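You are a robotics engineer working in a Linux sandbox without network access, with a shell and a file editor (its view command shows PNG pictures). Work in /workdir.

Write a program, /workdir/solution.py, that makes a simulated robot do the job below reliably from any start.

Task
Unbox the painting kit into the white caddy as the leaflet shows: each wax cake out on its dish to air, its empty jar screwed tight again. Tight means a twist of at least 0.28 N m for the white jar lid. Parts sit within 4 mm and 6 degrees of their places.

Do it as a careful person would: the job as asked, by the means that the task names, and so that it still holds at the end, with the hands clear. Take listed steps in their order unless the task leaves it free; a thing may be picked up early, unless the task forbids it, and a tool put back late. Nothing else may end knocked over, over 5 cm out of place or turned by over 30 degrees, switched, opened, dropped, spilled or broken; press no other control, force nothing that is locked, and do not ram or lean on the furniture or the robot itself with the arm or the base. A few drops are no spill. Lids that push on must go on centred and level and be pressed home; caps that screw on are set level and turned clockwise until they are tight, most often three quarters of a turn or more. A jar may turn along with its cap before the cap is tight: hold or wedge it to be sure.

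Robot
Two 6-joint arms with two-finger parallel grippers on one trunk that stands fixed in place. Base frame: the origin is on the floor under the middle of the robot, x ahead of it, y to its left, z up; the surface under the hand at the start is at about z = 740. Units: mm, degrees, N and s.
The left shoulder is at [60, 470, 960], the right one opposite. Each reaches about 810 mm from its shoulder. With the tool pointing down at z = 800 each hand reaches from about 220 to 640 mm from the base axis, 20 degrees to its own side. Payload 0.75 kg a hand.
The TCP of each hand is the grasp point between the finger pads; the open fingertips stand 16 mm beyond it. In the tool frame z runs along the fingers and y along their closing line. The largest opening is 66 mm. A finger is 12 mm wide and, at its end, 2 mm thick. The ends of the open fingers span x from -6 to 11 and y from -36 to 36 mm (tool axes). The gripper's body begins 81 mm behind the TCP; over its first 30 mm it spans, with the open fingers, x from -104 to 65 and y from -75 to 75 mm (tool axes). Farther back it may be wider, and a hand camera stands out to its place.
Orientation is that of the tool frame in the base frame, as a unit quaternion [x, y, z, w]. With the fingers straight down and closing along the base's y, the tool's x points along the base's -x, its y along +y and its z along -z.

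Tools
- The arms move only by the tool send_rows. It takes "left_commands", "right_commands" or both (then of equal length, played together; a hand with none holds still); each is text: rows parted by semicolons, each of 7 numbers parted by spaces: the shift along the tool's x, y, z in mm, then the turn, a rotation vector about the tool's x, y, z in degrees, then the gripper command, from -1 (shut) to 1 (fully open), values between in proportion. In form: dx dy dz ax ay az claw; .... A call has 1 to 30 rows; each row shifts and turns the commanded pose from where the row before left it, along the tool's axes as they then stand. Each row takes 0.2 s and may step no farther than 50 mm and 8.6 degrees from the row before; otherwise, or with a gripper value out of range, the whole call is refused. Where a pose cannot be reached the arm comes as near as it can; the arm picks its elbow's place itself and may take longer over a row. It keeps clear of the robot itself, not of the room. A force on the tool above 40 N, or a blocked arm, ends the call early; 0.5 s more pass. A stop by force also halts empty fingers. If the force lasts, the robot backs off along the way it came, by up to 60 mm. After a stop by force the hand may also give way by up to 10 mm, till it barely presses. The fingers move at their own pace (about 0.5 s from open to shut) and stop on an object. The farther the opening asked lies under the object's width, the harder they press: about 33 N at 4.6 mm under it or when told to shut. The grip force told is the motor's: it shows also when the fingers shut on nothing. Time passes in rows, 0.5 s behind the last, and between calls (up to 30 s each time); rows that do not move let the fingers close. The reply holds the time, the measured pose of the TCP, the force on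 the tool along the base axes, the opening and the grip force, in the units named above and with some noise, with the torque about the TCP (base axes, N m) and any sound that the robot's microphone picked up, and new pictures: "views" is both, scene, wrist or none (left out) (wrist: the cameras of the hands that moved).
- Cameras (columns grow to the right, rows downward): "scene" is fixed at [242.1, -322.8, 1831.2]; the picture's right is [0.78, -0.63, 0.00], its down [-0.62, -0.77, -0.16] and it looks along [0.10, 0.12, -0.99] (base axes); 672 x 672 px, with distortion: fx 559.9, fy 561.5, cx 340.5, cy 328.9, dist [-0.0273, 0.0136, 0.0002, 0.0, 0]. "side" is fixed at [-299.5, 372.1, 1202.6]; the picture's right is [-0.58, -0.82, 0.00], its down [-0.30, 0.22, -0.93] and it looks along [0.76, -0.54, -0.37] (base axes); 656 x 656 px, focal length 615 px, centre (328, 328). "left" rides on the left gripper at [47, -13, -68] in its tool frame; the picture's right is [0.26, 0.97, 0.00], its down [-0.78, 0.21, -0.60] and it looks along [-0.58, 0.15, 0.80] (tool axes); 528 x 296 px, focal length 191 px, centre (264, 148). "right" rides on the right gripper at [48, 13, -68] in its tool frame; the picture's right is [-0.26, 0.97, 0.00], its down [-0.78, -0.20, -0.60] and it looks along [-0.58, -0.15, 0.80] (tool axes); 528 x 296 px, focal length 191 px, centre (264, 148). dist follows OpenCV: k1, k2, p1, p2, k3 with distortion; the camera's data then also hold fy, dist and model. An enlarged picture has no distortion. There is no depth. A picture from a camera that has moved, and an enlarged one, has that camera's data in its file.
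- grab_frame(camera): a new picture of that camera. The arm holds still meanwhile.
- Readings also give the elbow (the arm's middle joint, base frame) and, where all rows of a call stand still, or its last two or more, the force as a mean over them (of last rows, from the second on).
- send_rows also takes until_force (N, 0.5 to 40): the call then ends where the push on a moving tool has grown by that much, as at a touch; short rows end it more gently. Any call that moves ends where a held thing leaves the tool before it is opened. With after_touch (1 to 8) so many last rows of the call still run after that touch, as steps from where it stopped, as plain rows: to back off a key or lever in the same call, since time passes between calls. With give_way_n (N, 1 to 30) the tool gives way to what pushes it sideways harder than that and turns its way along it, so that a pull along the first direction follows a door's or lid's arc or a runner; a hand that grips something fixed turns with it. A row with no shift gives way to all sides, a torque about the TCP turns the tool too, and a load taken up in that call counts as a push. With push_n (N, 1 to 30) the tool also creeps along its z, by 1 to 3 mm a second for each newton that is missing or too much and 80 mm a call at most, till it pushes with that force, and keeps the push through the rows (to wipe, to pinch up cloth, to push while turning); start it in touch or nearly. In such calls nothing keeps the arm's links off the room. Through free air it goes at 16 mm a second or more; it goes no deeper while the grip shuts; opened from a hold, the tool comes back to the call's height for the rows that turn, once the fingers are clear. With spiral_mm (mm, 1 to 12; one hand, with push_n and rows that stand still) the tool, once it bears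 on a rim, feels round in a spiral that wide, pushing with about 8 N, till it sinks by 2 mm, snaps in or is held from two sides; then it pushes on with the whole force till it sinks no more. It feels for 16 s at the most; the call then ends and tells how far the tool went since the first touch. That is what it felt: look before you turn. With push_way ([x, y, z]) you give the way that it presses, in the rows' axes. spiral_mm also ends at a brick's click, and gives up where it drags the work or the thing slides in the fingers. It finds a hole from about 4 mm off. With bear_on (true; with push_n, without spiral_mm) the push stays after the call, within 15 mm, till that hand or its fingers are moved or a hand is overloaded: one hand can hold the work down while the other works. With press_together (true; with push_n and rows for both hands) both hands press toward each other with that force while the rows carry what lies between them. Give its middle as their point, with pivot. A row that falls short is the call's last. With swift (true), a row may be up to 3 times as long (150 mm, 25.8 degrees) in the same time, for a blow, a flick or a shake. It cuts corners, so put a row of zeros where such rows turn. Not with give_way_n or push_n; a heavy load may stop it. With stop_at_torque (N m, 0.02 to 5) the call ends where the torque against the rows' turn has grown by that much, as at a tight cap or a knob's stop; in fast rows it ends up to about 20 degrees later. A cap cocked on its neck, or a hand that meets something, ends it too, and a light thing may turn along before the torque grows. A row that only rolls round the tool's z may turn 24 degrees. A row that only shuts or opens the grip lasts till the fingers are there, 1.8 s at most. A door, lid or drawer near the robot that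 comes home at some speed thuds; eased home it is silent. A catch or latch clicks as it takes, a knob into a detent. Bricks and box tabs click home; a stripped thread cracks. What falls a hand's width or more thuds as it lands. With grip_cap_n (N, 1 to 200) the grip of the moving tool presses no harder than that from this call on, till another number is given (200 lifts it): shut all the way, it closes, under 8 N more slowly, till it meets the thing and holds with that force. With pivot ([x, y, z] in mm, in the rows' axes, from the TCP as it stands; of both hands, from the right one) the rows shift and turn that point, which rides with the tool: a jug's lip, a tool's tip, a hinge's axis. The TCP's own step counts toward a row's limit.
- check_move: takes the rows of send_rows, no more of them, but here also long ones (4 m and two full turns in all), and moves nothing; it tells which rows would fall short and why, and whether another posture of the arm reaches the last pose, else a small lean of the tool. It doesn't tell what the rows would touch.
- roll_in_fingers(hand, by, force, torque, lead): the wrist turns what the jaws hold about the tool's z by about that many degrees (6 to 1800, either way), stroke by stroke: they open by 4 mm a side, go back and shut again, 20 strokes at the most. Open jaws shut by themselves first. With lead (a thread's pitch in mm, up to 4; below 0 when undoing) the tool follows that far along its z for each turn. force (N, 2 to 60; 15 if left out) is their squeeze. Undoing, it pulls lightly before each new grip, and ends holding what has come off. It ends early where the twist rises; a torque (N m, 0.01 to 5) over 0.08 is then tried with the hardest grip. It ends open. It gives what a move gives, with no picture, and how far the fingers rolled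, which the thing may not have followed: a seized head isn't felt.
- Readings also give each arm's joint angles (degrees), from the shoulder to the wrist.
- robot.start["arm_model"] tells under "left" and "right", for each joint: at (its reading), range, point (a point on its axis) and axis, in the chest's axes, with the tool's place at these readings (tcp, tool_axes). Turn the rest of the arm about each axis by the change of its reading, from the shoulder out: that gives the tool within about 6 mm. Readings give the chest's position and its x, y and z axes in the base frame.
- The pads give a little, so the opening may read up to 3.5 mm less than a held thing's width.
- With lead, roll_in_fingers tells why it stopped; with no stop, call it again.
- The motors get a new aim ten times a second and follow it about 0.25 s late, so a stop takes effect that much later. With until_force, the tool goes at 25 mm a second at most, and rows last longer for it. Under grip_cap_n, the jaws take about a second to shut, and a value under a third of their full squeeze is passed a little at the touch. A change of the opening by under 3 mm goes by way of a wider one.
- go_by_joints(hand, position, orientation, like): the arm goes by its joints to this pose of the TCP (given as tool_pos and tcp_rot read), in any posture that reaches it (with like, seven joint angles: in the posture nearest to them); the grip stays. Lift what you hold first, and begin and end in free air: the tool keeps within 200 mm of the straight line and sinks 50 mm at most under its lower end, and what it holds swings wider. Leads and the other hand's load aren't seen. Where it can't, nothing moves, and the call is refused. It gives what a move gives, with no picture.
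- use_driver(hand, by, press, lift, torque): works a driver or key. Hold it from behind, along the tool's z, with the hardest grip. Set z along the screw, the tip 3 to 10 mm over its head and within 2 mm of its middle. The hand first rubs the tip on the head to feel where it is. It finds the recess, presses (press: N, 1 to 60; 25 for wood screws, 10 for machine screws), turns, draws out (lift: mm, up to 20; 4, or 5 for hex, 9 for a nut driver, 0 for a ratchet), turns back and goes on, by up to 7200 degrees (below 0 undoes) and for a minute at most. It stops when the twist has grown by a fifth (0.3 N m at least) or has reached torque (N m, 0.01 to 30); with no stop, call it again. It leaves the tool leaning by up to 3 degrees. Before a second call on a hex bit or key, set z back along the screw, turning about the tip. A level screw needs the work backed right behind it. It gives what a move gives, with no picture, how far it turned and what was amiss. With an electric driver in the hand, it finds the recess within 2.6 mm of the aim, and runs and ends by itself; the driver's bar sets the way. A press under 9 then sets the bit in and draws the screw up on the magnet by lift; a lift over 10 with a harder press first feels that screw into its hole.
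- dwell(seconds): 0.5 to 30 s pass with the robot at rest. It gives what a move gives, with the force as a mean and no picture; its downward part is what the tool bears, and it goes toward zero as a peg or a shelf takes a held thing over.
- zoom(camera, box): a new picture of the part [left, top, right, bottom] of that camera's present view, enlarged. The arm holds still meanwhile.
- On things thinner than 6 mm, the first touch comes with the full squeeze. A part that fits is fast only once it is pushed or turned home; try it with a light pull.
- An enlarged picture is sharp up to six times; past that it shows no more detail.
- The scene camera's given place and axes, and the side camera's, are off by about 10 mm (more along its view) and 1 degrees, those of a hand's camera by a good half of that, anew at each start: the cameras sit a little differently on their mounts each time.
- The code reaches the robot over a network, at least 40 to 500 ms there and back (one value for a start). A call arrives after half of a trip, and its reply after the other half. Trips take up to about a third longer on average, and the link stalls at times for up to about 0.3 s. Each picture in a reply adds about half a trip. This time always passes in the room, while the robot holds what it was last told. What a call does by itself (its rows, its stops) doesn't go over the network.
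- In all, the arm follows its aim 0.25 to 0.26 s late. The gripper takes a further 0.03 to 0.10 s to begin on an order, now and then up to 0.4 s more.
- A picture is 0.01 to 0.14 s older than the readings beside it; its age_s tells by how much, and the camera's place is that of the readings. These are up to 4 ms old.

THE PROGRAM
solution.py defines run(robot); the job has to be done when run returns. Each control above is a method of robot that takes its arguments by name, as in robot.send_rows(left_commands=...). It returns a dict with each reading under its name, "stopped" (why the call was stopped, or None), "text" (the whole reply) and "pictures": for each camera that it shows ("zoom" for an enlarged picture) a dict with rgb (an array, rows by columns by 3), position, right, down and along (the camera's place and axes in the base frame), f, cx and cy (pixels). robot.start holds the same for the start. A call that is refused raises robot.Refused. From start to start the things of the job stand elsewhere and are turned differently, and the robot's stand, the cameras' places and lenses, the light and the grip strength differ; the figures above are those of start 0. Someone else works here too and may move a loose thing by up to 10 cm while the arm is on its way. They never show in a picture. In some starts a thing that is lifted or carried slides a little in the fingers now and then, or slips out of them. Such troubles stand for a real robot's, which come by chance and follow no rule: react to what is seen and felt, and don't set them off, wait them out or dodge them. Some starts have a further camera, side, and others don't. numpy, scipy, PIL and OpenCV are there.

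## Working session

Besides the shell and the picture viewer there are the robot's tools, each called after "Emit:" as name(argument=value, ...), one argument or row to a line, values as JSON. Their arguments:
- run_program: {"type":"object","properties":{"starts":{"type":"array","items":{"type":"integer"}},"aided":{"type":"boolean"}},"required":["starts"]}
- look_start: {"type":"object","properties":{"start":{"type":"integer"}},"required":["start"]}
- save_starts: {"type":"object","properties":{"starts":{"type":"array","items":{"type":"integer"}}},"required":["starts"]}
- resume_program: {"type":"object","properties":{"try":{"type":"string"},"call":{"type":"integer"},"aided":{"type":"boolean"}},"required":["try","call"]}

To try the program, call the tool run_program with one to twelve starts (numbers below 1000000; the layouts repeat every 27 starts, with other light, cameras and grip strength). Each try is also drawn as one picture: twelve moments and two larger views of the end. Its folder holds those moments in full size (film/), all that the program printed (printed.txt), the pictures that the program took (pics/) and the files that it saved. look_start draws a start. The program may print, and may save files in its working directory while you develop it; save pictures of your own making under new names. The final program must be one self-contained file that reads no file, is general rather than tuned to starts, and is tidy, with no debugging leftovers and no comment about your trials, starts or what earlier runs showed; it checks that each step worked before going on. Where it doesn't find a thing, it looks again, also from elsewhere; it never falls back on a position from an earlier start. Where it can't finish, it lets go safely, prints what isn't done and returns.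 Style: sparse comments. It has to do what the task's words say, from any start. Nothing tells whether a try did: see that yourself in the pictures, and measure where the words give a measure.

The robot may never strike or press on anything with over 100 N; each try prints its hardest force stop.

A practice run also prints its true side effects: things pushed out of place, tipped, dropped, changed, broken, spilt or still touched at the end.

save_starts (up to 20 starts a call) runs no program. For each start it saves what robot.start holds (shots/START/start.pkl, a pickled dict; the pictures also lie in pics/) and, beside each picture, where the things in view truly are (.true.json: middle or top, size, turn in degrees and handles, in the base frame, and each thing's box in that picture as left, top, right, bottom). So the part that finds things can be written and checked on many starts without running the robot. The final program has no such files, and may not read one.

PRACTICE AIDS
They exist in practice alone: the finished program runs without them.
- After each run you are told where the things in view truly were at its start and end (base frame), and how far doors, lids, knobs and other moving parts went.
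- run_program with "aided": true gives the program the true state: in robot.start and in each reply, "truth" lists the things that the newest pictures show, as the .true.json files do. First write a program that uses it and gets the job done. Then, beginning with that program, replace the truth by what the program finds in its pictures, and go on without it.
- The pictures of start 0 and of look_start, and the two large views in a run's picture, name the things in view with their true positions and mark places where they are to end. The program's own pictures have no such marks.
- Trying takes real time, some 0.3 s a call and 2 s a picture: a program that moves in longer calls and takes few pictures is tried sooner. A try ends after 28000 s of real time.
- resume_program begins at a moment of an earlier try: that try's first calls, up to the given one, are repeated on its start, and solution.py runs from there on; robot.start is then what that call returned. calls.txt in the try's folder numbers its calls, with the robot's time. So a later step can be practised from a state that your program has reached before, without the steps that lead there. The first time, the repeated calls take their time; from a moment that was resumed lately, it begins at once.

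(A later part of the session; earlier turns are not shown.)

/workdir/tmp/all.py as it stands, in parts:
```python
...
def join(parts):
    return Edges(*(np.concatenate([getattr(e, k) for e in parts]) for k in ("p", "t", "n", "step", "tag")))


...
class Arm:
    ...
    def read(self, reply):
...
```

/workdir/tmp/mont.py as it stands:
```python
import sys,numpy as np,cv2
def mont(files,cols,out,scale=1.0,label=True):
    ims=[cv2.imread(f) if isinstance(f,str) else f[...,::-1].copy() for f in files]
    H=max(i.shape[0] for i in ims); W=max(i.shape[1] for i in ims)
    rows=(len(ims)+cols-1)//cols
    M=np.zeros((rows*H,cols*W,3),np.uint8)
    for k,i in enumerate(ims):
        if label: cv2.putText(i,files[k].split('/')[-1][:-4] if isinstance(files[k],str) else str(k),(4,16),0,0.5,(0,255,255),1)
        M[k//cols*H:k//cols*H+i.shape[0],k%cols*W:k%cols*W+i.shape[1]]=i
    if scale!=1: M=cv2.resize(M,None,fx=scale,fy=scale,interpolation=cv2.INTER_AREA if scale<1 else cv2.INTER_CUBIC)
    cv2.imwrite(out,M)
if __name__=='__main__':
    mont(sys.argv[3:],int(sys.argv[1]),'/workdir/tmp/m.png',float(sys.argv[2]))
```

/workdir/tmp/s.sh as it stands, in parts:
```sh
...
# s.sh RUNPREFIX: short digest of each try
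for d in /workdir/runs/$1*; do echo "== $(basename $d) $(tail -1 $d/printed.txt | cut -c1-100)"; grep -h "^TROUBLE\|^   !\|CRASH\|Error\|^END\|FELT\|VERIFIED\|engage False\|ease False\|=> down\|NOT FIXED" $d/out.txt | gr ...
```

```bash
cd /workdir && for s in 29 55 61 57; do echo "== $s"; grep "^JAR\|CYCLE\|CLOSED\|TROUBLE\|engage\|FELT" runs/030_start$s/out.txt | cut -c1-330; done
```

```text
== 29
JAR left 12
CYCLE 0 44
  engage True (-1.9 -1.3 -18.5) (-2.1 -0.1 -16.3) (-0.6 -1.0 -14.3) (-0.1 -0.3 -13.1) (1.3 0.6 -10.4) (0.5 1.0 -8.1) (-0.3 0.0 -7.7) (-0.5 -0.6 -6.6) (0.4 0.3 -4.8) (0.0 0.7 -3.3) (0.7 0.2 -0.2)
CLOSED 128
CYCLE 1 131
  engage True (-1.9 0.0 -19.1) (-2.2 -0.3 -18.0) (-0.4 0.3 -15.2) (-0.0 -0.9 -13.9) (1.4 0.5 -11.1) (0.9 1.3 -8.1) (0.9 1.3 -7.9) (0.0 -1.2 -7.5) (-0.0 -1.4 -7.4) (-0.2 -0.2 -7.4) (-1.7 -0.7 -6.5) (-1.1 -0.8 -6.2) (-0.2 -0.8 -3.7) (-0.4 -0.9 -2.7) (-0.3 -1.1 -0.6)
CLOSED 207
CYCLE 2 210
  engage True (-6.6 -1.7 -19.1) (-5.5 -1.1 -18.3) (-4.0 0.4 -17.6) (2.3 0.2 -14.8) (2.2 -0.0 -12.8) (0.8 1.5 -10.5) (-0.1 -0.1 -8.6) (0.6 0.2 -6.9) (0.6 0.8 -6.1) (-1.2 -0.3 -5.7) (-0.0 -0.1 -5.2) (0.1 -0.2 -4.3) (0.2 -0.2 -2.6) (-0.2 0.3 0.3)
CLOSED 300
CYCLE 3 303
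  engage True (-1.4 -1.5 -18.4) (-2.1 -0.6 -15.6) (0.3 -1.2 -13.7) (2.6 -0.3 -11.3) (1.3 1.2 -9.4) (2.6 0.1 -6.6) (0.9 0.1 -6.1) (0.1 0.2 -6.1) (-0.1 -0.0 -6.4) (-1.0 0.3 -3.7) (-1.1 0.5 -2.1) (-1.1 0.9 0.2)
CLOSED 387
== 55
JAR left 12
CYCLE 0 43
  engage False (-3.4 -1.8 -19.0) (-2.7 -2.0 -17.0) (-1.4 -0.0 -15.9) (-0.1 1.3 -13.9) (0.3 0.2 -12.1) (1.6 1.3 -9.7) (1.1 0.2 -6.6) (-0.8 0.2 -6.1) (-1.6 0.5 -5.7) (-0.5 -0.0 -5.5) (-0.0 -0.1 -6.0) (0.0 0.0 -5.8) (-0.3 -0.1 -6.1)
  FELT 17 [-2.22  2.19  0.59 -0.05  0.86 -2.49] [ 3.6 -9.9 -5.3]
CLOSED 111
CYCLE 1 114
  engage False (-5.1 -2.3 -18.6) (-3.2 -1.7 -17.1) (1.1 -0.0 -14.6) (-1.1 1.8 -13.1) (-2.3 0.4 -12.2) (-0.1 1.0 -9.6) (-0.3 -1.0 -7.6) (-0.3 -0.8 -7.5) (-0.0 0.2 -6.6) (0.6 0.2 -6.5) (0.9 0.4 -6.4) (1.0 0.5 -6.4) (1.5 0.9 -6.0) (1.0 0.5 -6.4) (0.5 0.4 -6.4) (-0.1 0.5 -6.4) (-0.4 0.7 -6.4) (-0.7 0.1 -6.4)
  FELT 18 [-0.25  1.33  5.53 -0.77  0.35 -0.77] [ 0.4 -1.2 -3. ]
CLOSED 202
CYCLE 2 205
  engage True (-2.8 -1.7 -17.2) (-3.7 -1.3 -16.3) (0.9 -0.1 -13.1) (2.2 -0.0 -11.6) (1.8 -1.1 -9.1) (-0.1 -1.5 -6.6) (-1.2 -0.4 -5.7) (-2.4 0.6 -5.2) (-2.1 1.0 -5.1) (1.3 -0.2 -4.8) (-0.5 0.5 -3.5) (-0.2 0.5 -1.8) (0.4 -0.5 -0.3)
CLOSED 289
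CYCLE 3 292
  engage True (-1.8 -2.6 -16.7) (-0.9 -1.1 -15.1) (0.3 -0.3 -14.0) (0.7 0.7 -12.2) (0.5 1.0 -10.5) (-0.2 -0.6 -8.2) (-0.9 0.6 -6.2) (-0.9 -0.3 -5.6) (-1.0 -0.3 -5.5) (-1.5 1.0 -5.6) (-0.8 1.3 -5.4) (1.1 0.1 -5.1) (1.1 -0.1 -4.8) (-0.3 0.3 -4.4) (-0.2 0.1 -1.7) (0.2 0.6 1.1)
CLOSED 379
== 61
JAR left 12
CYCLE 0 44
  engage True (-0.2 -1.2 -17.9) (-0.3 -0.6 -16.5) (-0.3 0.6 -14.4) (-0.5 -1.0 -12.7) (0.2 0.3 -11.0) (0.6 -0.7 -8.4) (0.0 -0.6 -8.3) (0.4 1.0 -5.9) (0.5 1.2 -5.6) (0.4 1.3 -5.6) (-0.7 -1.0 -5.6) (-0.6 -1.0 -5.5) (0.2 -0.4 -4.0) (0.4 -0.5 -2.0) (-0.4 -0.7 0.3)
CLOSED 126
CYCLE 1 129
  engage True (-0.6 0.4 -18.2) (-0.7 -0.9 -16.4) (-0.6 0.5 -14.7) (-0.9 0.2 -12.6) (-0.3 -0.0 -10.6) (0.2 0.0 -8.2) (1.3 0.5 -6.8) (0.3 0.0 -5.4) (1.0 -0.3 -5.4) (0.4 -0.3 -5.4) (0.4 -0.8 -2.0) (0.2 -1.0 0.4)
CLOSED 207
CYCLE 2 210
  engage False (-0.7 1.2 -19.1) (-0.6 0.2 -17.1) (-0.7 -0.4 -14.7) (-0.5 0.9 -13.4) (0.2 -0.4 -10.7) (1.2 0.7 -9.1) (-0.9 -0.2 -7.3) (-1.0 -0.2 -7.1) (-0.7 -0.3 -6.2) (0.0 0.0 -5.4) (0.5 0.1 -5.2) (0.2 0.1 -5.4) (0.6 -0.1 -5.1) (0.2 -0.1 -4.9)
  FELT 7 [ 0.72  6.58  4.67 -0.81  0.24  0.39] [-0.2  0.2 -2. ]
CLOSED 294
CYCLE 3 297
  engage False (-0.7 -1.9 -18.6) (0.2 -0.0 -16.5) (0.7 -0.5 -13.5) (-0.9 0.3 -11.5) (0.4 0.8 -9.9) (-0.4 -1.1 -7.9) (0.0 -1.0 -7.5) (0.4 0.3 -6.6) (0.3 1.4 -5.3) (0.2 0.9 -4.8) (0.0 0.8 -4.8) (-0.0 0.8 -4.7) (-0.3 0.9 -4.8) (-0.4 1.0 -4.5)
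  FELT 7 [ 1.63  7.89  5.3  -0.9  -0.12  0.19] [ 0.9  1.2 -1.2]
CLOSED 388
== 57
JAR right 12
CYCLE 0 44
  engage True (-0.6 0.5 -17.9) (-0.2 0.7 -16.1) (0.3 0.5 -13.8) (0.5 -0.4 -11.0) (-0.7 0.5 -8.9) (-0.7 0.3 -8.6) (0.0 -0.4 -7.0) (0.5 -2.3 -5.3) (-0.0 -1.9 -5.3) (-0.2 0.3 -4.8) (0.2 0.4 -3.2) (0.4 -0.6 -1.2) (-0.3 -0.1 0.5)
CLOSED 131
CYCLE 1 134
  engage True (1.3 -1.4 -16.8) (0.2 -0.5 -14.2) (0.2 0.4 -12.5) (-0.0 -0.3 -11.1) (0.5 -0.4 -8.9) (1.0 -0.5 -6.7) (1.0 -1.6 -6.3) (-2.3 -0.6 -5.7) (-1.8 -0.2 -5.4) (0.1 1.1 -5.4) (0.8 0.9 -5.3) (0.6 0.0 -5.3) (0.6 -0.2 -4.9) (-0.4 -0.6 0.4)
CLOSED 210
CYCLE 2 213
  engage False (-3.7 5.9 -19.3) (-1.3 2.4 -17.6) (0.2 0.4 -15.6) (0.4 -0.3 -13.6) (1.0 -0.9 -11.9) (-0.5 0.5 -9.3) (0.2 -1.2 -6.9) (0.3 -1.4 -6.6) (-0.1 -0.3 -5.7) (-0.3 -0.4 -5.6) (-0.5 -0.5 -6.0) (-0.4 -0.6 -6.0) (-0.5 -0.7 -6.0)
  FELT 12 [-2.88 -8.29  1.95  0.46  1.7   3.74] [-1.4  1.8  0.6]
    s.tighten(); say('CLOSED',len(LOG)); turner.grip(56); hands.check_hold(holder,0.4); hands.move(turner,s.glass(30))
```

```bash
cd /workdir && for s in 56 59 60; do echo "== $s"; sed -n '/CYCLE 0/,/CLOSED\|CRASH/p' runs/030_start$s/out.txt | grep -v "^     \|^  settle\|SURVEY" | cut -c1-300 | sed 's/; the commanded pose.*//'; done; echo == 57;  sed -n '/CYCLE 2/,/CLOSED\|CRASH/p' runs/030_start57/out.txt | grep -v "^     \|^  settle\|SURVEY" | cut -c1-260 | sed 's/; the commanded pose.*//' | tail -16
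```

```text
== 56
CYCLE 0 44
  roll 45 [150.4   7.5] True q5 161.9 tw 0.01 w 55.9 rel [ -1.2   -1.55 -29.85] F [ 0.1 -1.7 -0.1]
  grip 49 (0, 200) 36.3 F [-1.9 -5.3  1. ]
  gap 49 -0.4 [-1.9 -5.3  1. ] [ 0.9 -1.4  0.7]
  roll 50 [-20.   2.] True q5 145.7 tw -0.3 w 36.3 rel [0.23 0.29 0.21] F [-1.6 -0.7  2.7]
  roll 52 [-307.7    7. ] True q5 -161.9 tw -0.05 w 36.3 rel [-0.22 -0.16 -2.36] F [-1.8  2.2  2.5]
  gap 52 2.4 [-1.8  2.2  2.5] [ 0.  -1.7 -1.6]
  gap 52 2.4 [-1.8  2.2  2.5] [ 0.  -1.7 -1.6]
  gap 53 2.9 [ 3.7 17.4  3.4] [ -1.1 -10.4  -4.5]
  grip 55 (50,) 50.3 F [-0.3  0.3  1.4]
  roll 57 [324.3   7.5] True q5 162.1 tw -0.01 w 50.3 rel [ 1.48 -0.38 -3.5 ] F [-1.1 -1.2  1.2]
  grip 60 (0, 200) 36.6 F [-1.  -3.1  0.1]
  gap 60 -0.1 [-1.  -3.1  0.1] [ 0.3  0.  -0.6]
  roll 61 [-20.   2.] True q5 142.9 tw -0.07 w 36.6 rel [-0.84  1.68  0.18] F [0.1 2.  1.4]
  roll 63 [-304.9    7. ] True q5 -162.3 tw -0.02 w 36.6 rel [-1.21  0.61 -5.04] F [-1.4 -1.9  0.3]
  gap 63 5.0 [-1.4 -1.9  0.3] [-0.2 -0.8 -0.4]
  gap 63 5.0 [-1.4 -1.9  0.3] [-0.2 -0.8 -0.4]
  gap 64 19.0 [ 2.3  4.8 -2.1] [-0.6 -0.1  0.1]
  engage False (-1.5 -1.4 -18.2) (-2.5 -0.7 -16.7) (0.2 0.1 -14.1) (1.6 0.2 -12.2) (0.6 -1.1 -10.0) (-0.6 0.5 -7.5) (-0.4 0.4 -6.5) (-2.1 0.4 -5.4) (-1.8 0.3 -5.4) (-1.6 0.2 -5.5) (-0.0 -1.1 -5.0) (0.9 -0.7 -4.7) (0.5 -0.7 -5.2) (1.2 -0.6 -5.0) (1.2 -0.5 -5.0)
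   ! 97 send_rows ['the right tool went since the first touch: [-1.7, 5.7, 2.0]', 'stopped in row 1 (right hand): it sank and bears again, or is held from two sides
  FELT 6 [-1.53  5.81  1.71 -0.9   0.51 -0.  ] [0.1 0.4 1.1]
   ! 101 send_rows ['stopped in row 9 (right hand): the torque grew by the amount asked
  roll 101 [322.8   5. ] False q5 23.2 tw -0.08 w 36.3 rel [1.77 0.41 1.82] F [-0.3  2.3  1.6]
  gap 101 -1.8 [-0.3  2.3  1.6] [ 1.5 -3.8  0.7]
  gap 102 -1.5 [ 4.  14.6 -2.1] [-1.2 -8.1 -2. ]
  grip 104 (0, 200) 36.3 F [-1.8 -2.6 -2.4]
  strain False w 36.3 [(22.2, 0.01, 0.01), (23.2, 0.05, -0.01), (25.3, 0.09, -0.02), (27.5, 0.07, 0.04), (29.2, 0.07, 0.03), (31.1, 0.07, 0.03), (33.5, 0.07, 0.03), (35.2, 0.11, 0.05), (37.5, 0.1, 0.04)]
  grip 113 (0, 12) 36.6 F [-3.4 -4.1 -2.2]
  roll 115 [124.3   4. ] True q5 159.9 tw 0.07 w 36.6 rel [-0.8   1.08  2.83] F [-0.3 -2.5 -7. ]
  grip 116 (48,) 47.7 F [-1.  -0.2 -2. ]
  grip 117 (50,) 52.5 F [-1.  -1.   0.3]
  roll 119 [-322.9    7.5] True q5 -163.7 tw 0.0 w 49.6 rel [11.06  0.43 -1.16] F [-1.3 -1.5  1. ]
  grip 124 (0, 200) 0.0 F [ 0.1 -4.  -2.6]
CRASH ll last):
== 59
CYCLE 0 43
  roll 44 [156.8   7.5] True q5 162.5 tw -0.0 w 56.1 rel [  0.38  -2.27 -31.25] F [-4.2 -4.2  1.5]
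  grip 48 (0, 200) 37.0 F [-1.7 -2.1  1.4]
  gap 48 -0.2 [-1.7 -2.1  1.4] [ 0.8 -1.  -0.6]
  roll 49 [-20.   2.] True q5 146.7 tw -0.31 w 37.0 rel [-0.71  0.78 -0.04] F [-0.2 -0.3 -2.8]
  roll 51 [-308.7    7. ] True q5 -162.3 tw -0.04 w 37.0 rel [-0.74 -0.25 -2.16] F [-4.5 -5.2  2.3]
  gap 51 2.2 [-4.5 -5.2  2.3] [ 0.5 -1.4 -0.5]
  gap 51 2.2 [-4.5 -5.2  2.3] [ 0.5 -1.4 -0.5]
  gap 52 2.8 [ 2.2 11.1  5.7] [ 0.5 -8.3 -5.6]
  grip 54 (50,) 49.8 F [-0.7 -1.1 -0.4]
  roll 56 [324.1   7.5] True q5 162.1 tw 0.01 w 49.8 rel [-0.08 -2.37 -4.26] F [-4.3 -4.3  0.4]
  grip 61 (0, 200) 36.6 F [-0.9 -1.   0.3]
  gap 61 -2.1 [-0.9 -1.   0.3] [ 0.7 -1.4  0.4]
  roll 62 [-20.   2.] True q5 143.3 tw -0.07 w 36.6 rel [1.33 0.01 1.93] F [ 3.   3.8 -3.2]
  roll 64 [-305.3    7. ] True q5 -162.4 tw -0.01 w 36.6 rel [ 1.41 -0.72 -4.2 ] F [-4.  -4.   1.2]
  gap 64 4.2 [-4.  -4.   1.2] [ 0.6 -0.7 -1. ]
  gap 64 4.2 [-4.  -4.   1.2] [ 0.6 -0.7 -1. ]
  gap 65 18.4 [1.2 2.1 0.8] [ 1.2 -0.8  0. ]
  engage False (-0.3 -2.7 -15.8) (0.4 -0.7 -13.9) (0.3 0.5 -12.1) (0.7 0.8 -9.4) (0.3 -0.1 -7.5) (0.7 0.5 -5.3) (0.7 0.7 -5.1) (0.6 0.9 -5.2) (0.6 1.1 -5.2) (0.6 1.1 -5.3) (0.6 1.2 -5.1) (-0.8 0.9 -5.3) (-1.1 0.9 -5.2) (-0.9 1.0 -5.1) (-1.0 1.1 -5.1)
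   ! 98 send_rows ['the right tool went since the first touch: [-0.1, 2.0, 6.5]', 'stopped in row 1 (right hand): it sank and bears again, or is held from two sides
  FELT 8 [ 1.45  3.72  7.9   0.18 -0.79 -2.62] [ 0.1 -1.  -0.4]
  roll 105 [322.3   5. ] True q5 163.5 tw 0.02 w 36.3 rel [2.34 0.44 5.12] F [-1.3 -4.6 -1.4]
  gap 105 -5.1 [-1.3 -4.6 -1.4] [-0.4  2.8  2.5]
  gap 106 -4.7 [ 6.  12.7 -6.9] [ 0.2 -2.9  2.2]
  grip 108 (50,) 50.2 F [-3.3 -4.6 -1.3]
  roll 110 [-326.     7.5] True q5 -161.3 tw -0.18 w 48.5 rel [  1.95 -50.34   7.39] F [-10.4  -3.  -10.9]
  grip 119 (0, 200) 0.0 F [-1.8 -9.7 -3.8]
CRASH ll last):
== 60
CYCLE 0 46
  roll 47 [147.5   7.5] True q5 162.8 tw 0.0 w 56.0 rel [ -2.1    0.88 -30.16] F [-3.1 -3.   0.5]
  grip 52 (0, 200) 37.0 F [-4.  -4.5  1.4]
  gap 52 -0.7 [-4.  -4.5  1.4] [-0.6 -0.9 -1.3]
  roll 53 [-20.   2.] True q5 146.6 tw -0.31 w 37.0 rel [ 0.4  -0.88  0.75] F [ 6.9  7.1 -3.3]
  roll 55 [-308.6    7. ] True q5 -162.4 tw -0.04 w 37.0 rel [ 0.68 -2.31 -1.99] F [-4.2 -3.2  2.7]
  gap 55 2.0 [-4.2 -3.2  2.7] [ 0.1 -0.9 -1.7]
  gap 55 2.0 [-4.2 -3.2  2.7] [ 0.1 -0.9 -1.7]
  gap 56 2.2 [ 6.2 12.1  1.8] [-1.1 -5.5 -3.3]
  grip 58 (50,) 49.9 F [-3.1 -2.6  0.1]
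  roll 60 [324.5   7.5] True q5 161.4 tw -0.04 w 49.9 rel [-3.18  3.72 -4.03] F [-5.5 -5.5  1.6]
  grip 63 (0, 200) 36.2 F [-5.4 -5.8  0. ]
  gap 63 -0.1 [-5.4 -5.8  0. ] [-0.7  0.7  0.3]
  roll 64 [-20.   2.] True q5 142.4 tw -0.03 w 36.2 rel [ 0.88 -0.57 -0.14] F [ 8.7  6.9 -3.6]
  roll 66 [-304.4    7. ] True q5 -163.0 tw -0.02 w 36.2 rel [ 0.71  2.05 -7.45] F [-2.2 -2.3  0.6]
  gap 66 7.5 [-2.2 -2.3  0.6] [ 0.2 -0.5  0. ]
  gap 66 7.5 [-2.2 -2.3  0.6] [ 0.2 -0.5  0. ]
  gap 67 21.8 [6.8 6.4 0.4] [-1.1 -0.4  0.7]
  engage False (-1.7 0.3 -19.0) (-1.9 -0.0 -17.4) (1.0 1.2 -14.2) (2.4 1.1 -11.9) (0.6 0.5 -9.5) (0.2 -0.3 -7.9) (0.1 -0.2 -6.0) (0.0 1.1 -5.7) (0.2 1.3 -5.7) (0.4 1.3 -5.6) (0.3 1.3 -5.6) (-0.1 1.1 -5.5) (-0.2 1.2 -5.4) (0.2 1.6 -5.4) (0.3 1.8 -5.5) (0.6 1.8 -5.6)
   ! 103 send_rows ['the right tool went since the first touch: [-2.9, 5.3, 6.4]', 'stopped in row 1 (right hand): it sank and bears again, or is held from two sides
  FELT 12 [ 0.91  8.48  7.72 -0.28  1.13 -3.98] [-0.7 -1.8 -0.2]
  roll 110 [320.4   5. ] True q5 162.9 tw 0.06 w 36.2 rel [ 0.66 -1.2   2.57] F [-6.3 -7.1 -1.4]
  gap 110 -2.6 [-6.3 -7.1 -1.4] [0.1 1.4 2.8]
  gap 111 -2.5 [ 7.2 11.6 -4.6] [ 0.  -1.9  1.8]
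  grip 113 (50,) 50.2 F [-3.9 -3.6 -0.9]
  roll 115 [-325.2    7.5] True q5 -162.4 tw -0.06 w 50.2 rel [  2.36 -10.07  -0.78] F [-4.2 -4.2 -0.2]
  grip 120 (0, 200) 36.2 F [-5.1 -5.8  1.6]
  strain False w 36.2 [(-163.2, 0.03, -0.01), (-162.3, 0.05, -0.0), (-160.0, 0.03, -0.0), (-157.9, 0.07, 0.03), (-155.7, 0.05, 0.02), (-153.7, 0.02, -0.01), (-151.7, 0.07, -0.0), (-150.0, 0.05, 0.04), (-148.1, 0.08, -0.01)]
  grip 129 (0, 12) 36.6 F [1.9 1.6 1. ]
   ! 131 send_rows ['stopped in row 30 (right hand): the held thing left the tool
  roll 131 [310.   4.] False q5 90.3 tw -0.02 w 0.0 rel [-14.75  23.18   2.98] F [ 1.5  2.6 -0.2]
  grip 132 (48,) 48.1 F [0.1 0.4 0.1]
  grip 137 (0, 200) 36.5 F [-3.4 -4.1  0.5]
  strain True w 36.5 [(93.4, -0.01, 0.02), (94.4, 0.13, 0.09), (95.1, 0.33, 0.19), (96.0, 0.41, 0.29), (96.8, 0.42, 0.3), (97.6, 0.4, 0.29), (98.2, 0.44, 0.36), (98.3, 0.42, 0.34)]
CLOSED 144
== 57
  engage False (-3.7 5.9 -19.3) (-1.3 2.4 -17.6) (0.2 0.4 -15.6) (0.4 -0.3 -13.6) (1.0 -0.9 -11.9) (-0.5 0.5 -9.3) (0.2 -1.2 -6.9) (0.3 -1.4 -6.6) (-0.1 -0.3 -5.7) (-0.3 -0.4 -5.6) (-0.5 -0.5 -6.0) (-0.4 -0.6 -6.0) (-0.5 -0.7 -6.0)
   ! 260 send_rows ['the left tool went since the first touch: [-3.3, -8.0, 1.5]', 'stopped in row 1 (left hand): it sank and bears again, or is held from two sides
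  FELT 12 [-2.88 -8.29  1.95  0.46  1.7   3.74] [-1.4  1.8  0.6]
  roll 267 [322.7   5. ] True q5 -162.5 tw 0.08 w 36.2 rel [ 5.02 -0.7   2.22] F [-2.8 -0.6 -1.8]
  gap 267 -2.2 [-2.8 -0.6 -1.8] [-0.7  3.4  2.1]
  gap 268 -2.0 [  3.2 -19.8  -1.9] [-0.5 12.8 -0.5]
  grip 270 (50,) 50.2 F [-0.4  0.4  0.1]
  roll 272 [-324.5    7.5] True q5 160.6 tw -0.08 w 50.8 rel [-1.43 11.14 -4.82] F [-1.2  0.5 -1.7]
  grip 279 (0, 200) 36.5 F [-0.6  0.5  0.5]
  strain False w 36.5 [(159.2, 0.02, -0.02), (158.1, 0.05, 0.06), (155.9, 0.04, 0.03), (153.7, 0.04, 0.03), (151.8, 0.06, -0.0), (149.9, 0.05, -0.01), (147.8, 0.04, 0.0), (146.1, 0.04, -0.02), (143.8, 0.07, 0.01)]
  grip 288 (0, 12) 36.7 F [-2.   3.   1.5]
   ! 290 send_rows ['stopped in row 30 (left hand): the held thing left the tool
  roll 291 [305.8   4. ] False q5 -95.5 tw -0.03 w 0.0 rel [ 19.69 -21.97   2.19] F [-1.3  1.5  1.2]
  grip 292 (48,) 47.8 F [-0.9  0.8  1. ]
  grip 301 (0, 200) 0.0 F [ 0.4 15.  -9.8]
CRASH Traceback (most recent call last):
```

```bash
cd /workdir
cat > tmp/t45.py <<'E'
exec(open('/workdir/tmp/lib.py').read())
import re
for d in sys.argv[1:]:
    L=pickle.load(open(f'runs/{d}/log.pkl','rb')); T=open(f'runs/{d}/out.txt').read().split('\n')
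    h=[l for l in T if l.startswith('JAR')][0].split()[1]; k='left' if h=='right' else 'right'
    # engage = runs of single-row calls of the turner after a multi-row one, following holder travel
    for i,l in enumerate(T):
        if l.startswith('  engage'):
            pts=re.findall(r'\((\S+) (\S+) (\S+)\)',l)
            nxt=[m for m in T[i+1:] if re.match(r'   ! \d+|  roll \d+',m)][0]; n=int(nxt.split()[1])
            end=n-1
            while not(L[end-1]['c']=='send_rows' and len(L[end-1]['k'])==1 and ';' not in list(L[end-1]['k'].values())[0]): end-=1
            E=L[end-len(pts):end]; ax=E[0]['pose'][k][1][:,2]
            F=np.array([e['r'].get(h+'_ft_force',[np.nan]*3) for e in E]); G=np.array([e['r'].get(k+'_ft_force',[np.nan]*3) for e in E])
            P=np.array([e['pose'][h][0] for e in E])
            print(d[-2:],l.split()[1],' '.join('%s:%.1f/%.1f/%.1f'%(p[2],a,b,c) for p,a,b,c in list(zip(pts,(F-F[:3].mean(0))@ax,-(G-G[2:5].mean(0))@ax,(P-P[0])@ax))[3:]))
E
python3 tmp/t45.py 030_start55 030_start56 030_start59 030_start61 | cut -c1-330
```

```text
55 False -13.9:-0.2/0.1/-0.0 -12.1:1.0/-0.2/-0.0 -9.7:0.2/0.0/-0.1 -6.6:-0.5/0.7/-0.1 -6.1:-0.5/-0.1/-0.1 -5.7:0.8/1.2/-0.0 -5.5:0.9/1.7/-0.0 -6.0:2.3/4.1/0.9 -5.8:3.6/5.7/1.5 -6.1:4.8/6.9/2.8
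55 False -13.1:0.4/0.4/0.0 -12.2:-0.1/-0.1/0.0 -9.6:-0.2/-0.7/0.0 -7.6:-0.4/0.9/0.0 -7.5:0.3/0.5/0.0 -6.6:1.8/2.1/0.2 -6.5:2.2/4.3/1.2 -6.4:3.2/6.2/1.9 -6.4:3.6/5.1/2.0 -6.0:4.0/7.0/2.1 -6.4:4.0/5.3/2.6 -6.4:4.6/4.8/2.8 -6.4:5.1/7.1/3.2 -6.4:5.7/7.1/3.6 -6.4:6.0/8.5/4.1
55 True -11.6:0.4/0.3/0.0 -9.1:0.7/0.6/0.0 -6.6:-0.3/1.4/-0.0 -5.7:0.7/0.3/-0.0 -5.2:-0.0/-1.4/-0.0 -5.1:0.2/-1.3/-0.0 -4.8:0.3/-0.6/-0.0 -3.5:0.2/-0.1/-0.0 -1.8:-0.2/0.4/-0.0 -0.3:-0.5/0.1/0.1
55 True -12.2:0.3/-0.0/0.1 -10.5:-0.2/-0.2/-0.0 -8.2:0.1/0.6/-0.1 -6.2:-0.4/1.0/-0.1 -5.6:-0.0/-0.1/-0.1 -5.5:-0.6/0.8/-0.0 -5.6:0.6/0.5/-0.1 -5.4:1.8/-1.4/0.1 -5.1:-0.2/-0.9/-0.0 -4.8:1.7/2.4/0.2 -4.4:0.9/0.9/0.5 -1.7:0.4/0.3/0.3 1.1:2.5/3.6/-0.0
56 False -12.2:-0.3/0.4/0.0 -10.0:1.6/0.1/-0.1 -7.5:-0.2/0.2/-0.1 -6.5:0.4/-0.4/-0.1 -5.4:1.6/1.4/0.3 -5.4:2.7/1.8/0.4 -5.5:1.8/-0.3/0.5 -5.0:1.1/-0.7/0.4 -4.7:2.8/2.1/0.5 -5.2:2.3/2.6/1.7 -5.0:5.0/5.6/2.3 -5.0:5.5/8.1/3.4
59 False -9.4:0.2/-0.8/-0.1 -7.5:-0.4/0.3/-0.1 -5.3:0.7/0.6/-0.1 -5.1:0.5/1.0/-0.1 -5.2:1.1/1.1/-0.0 -5.2:2.0/1.4/0.0 -5.3:2.0/2.6/0.1 -5.1:1.1/2.6/0.1 -5.3:1.1/2.1/0.1 -5.2:2.0/3.3/0.1 -5.1:3.3/4.1/0.1 -5.1:4.0/4.3/0.2
61 True -12.7:0.1/0.5/-0.0 -11.0:1.1/-0.1/-0.0 -8.4:-0.1/0.3/-0.1 -8.3:1.2/-0.1/-0.1 -5.9:0.1/-0.7/-0.2 -5.6:1.6/0.8/0.2 -5.6:0.3/-0.9/0.3 -5.6:0.8/0.4/0.3 -5.5:0.5/-0.9/0.2 -4.0:-0.1/1.6/0.2 -2.0:1.4/0.9/0.2 0.3:0.1/1.6/0.2
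61 True -12.6:0.5/-0.5/-0.1 -10.6:0.3/0.6/-0.1 -8.2:0.0/-0.6/-0.1 -6.8:-0.0/-0.7/-0.1 -5.4:0.3/0.8/-0.2 -5.4:1.0/1.3/0.2 -5.4:1.4/0.9/0.3 -2.0:0.4/-0.1/0.3 0.4:0.8/0.9/0.2
61 False -13.4:-0.4/0.2/-0.1 -10.7:-0.1/-0.7/-0.1 -9.1:0.1/1.1/-0.1 -7.3:0.6/-0.0/-0.1 -7.1:-0.1/-0.6/-0.2 -6.2:-0.2/-0.4/-0.2 -5.4:-0.2/0.6/-0.2 -5.2:2.1/3.0/0.7 -5.4:2.6/3.8/1.3 -5.1:2.9/4.8/2.0 -4.9:3.4/5.0/3.1
61 False -11.5:-0.1/-0.5/-0.1 -9.9:0.2/0.4/-0.1 -7.9:0.4/0.3/-0.1 -7.5:0.1/-0.4/-0.1 -6.6:-0.1/0.1/-0.1 -5.3:0.7/0.3/-0.1 -4.8:-0.2/-1.2/-0.1 -4.8:0.6/1.1/0.2 -4.7:0.6/2.5/1.2 -4.8:2.1/2.8/1.8 -4.5:2.6/3.4/2.5
```

```bash
cd /workdir; wc -l src/*.py; ls exp tmp runs | head -200
```

```text
   173 src/a_geom.py
   196 src/b_edges.py
   169 src/c_model.py
   106 src/d_kin.py
   342 src/e_arm.py
    95 src/f_overhead.py
   229 src/g_things.py
   165 src/h_detect.py
   277 src/i_plan.py
   187 src/j_survey.py
   347 src/k_handling.py
   280 src/l_jars.py
   109 src/m_job.py
    12 src/z_main.py
  2687 total
exp:
base0.py
dbg.py
e1.py
e10.py
e11.py
e12.py
e13.py
e14.py
e15.py
e2.py
e3.py
e4.py
e5.py
e6.py
e7.py
e8.py
e9.py
full.py

runs:
003_start1
004_start4
005_start2
005_start6
006_start2
006_start6
007_start0
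007_start1
007_start3
008_start0
009_start0
010_start0
011_start27
011_start28
012_start29
012_start30
012_start31
012_start32
012_start34
012_start35
012_start36
012_start37
012_start39
012_start42
012_start43
012_start45
013_start27
013_start33
014_start27
015_start27
016_start27
016_start28
016_start33
017_start28
017_start33
018_start33
018_start38
019_start33
019_start38
020_start29
020_start42
021_start29
022_start27
022_start29
022_start30
022_start32
023_start27
023_start32
023_start33
023_start35
024_start29
024_start31
024_start39
024_start45
025_start29
025_start34
025_start35
025_start36
025_start37
025_start43
026_start29
026_start34
026_start35
026_start42
026_start43
026_start44
027_start28
027_start33
027_start38
027_start40
027_start41
027_start46
027_start47
027_start48
027_start49
027_start50
027_start51
027_start52
028_start33
028_start42
028_start46
028_start49
028_start51
028_start53
029_start54
029_start55
029_start56
029_start57
029_start58
029_start59
029_start65
029_start79
030_start29
030_start54
030_start55
030_start56
030_start57
030_start59
030_start60
030_start61

tmp:
a.txt
all.py
b.txt
cad.png
ed.py
errm.py
f27.png
f28.png
f29.png
f30.png
f31.png
f32.png
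f34.png
f35.png
f36.png
f37.png
f39.png
f42.png
f43.png
f45.png
fing.py
fr.py
fr2.py
fr3.py
geo1.py
geo2.py
geo3.pkl
geo3.py
holds.pkl
kin.py
leaf.png
lib.py
m.png
m0.png
m1.png
m2.png
meets.pkl
mont.py
o0.txt
o1.txt
o2.txt
p1.py
p10.py
p2.py
p3.py
p4.py
p5.py
p6.py
p7.py
p8.py
p9.py
plot.py
pnp.py
pnp_006_start2.pkl
pnp_006_start6.pkl
restitch.py
rv.py
s.sh
seeks.pkl
src_022
src_025
src_026
src_026a
src_027
src_028
src_029
t1.py
t10.py
t11.py
t12.py
t13.py
t14.py
t15.py
t16.py
t17.py
t18.py
t19.py
```

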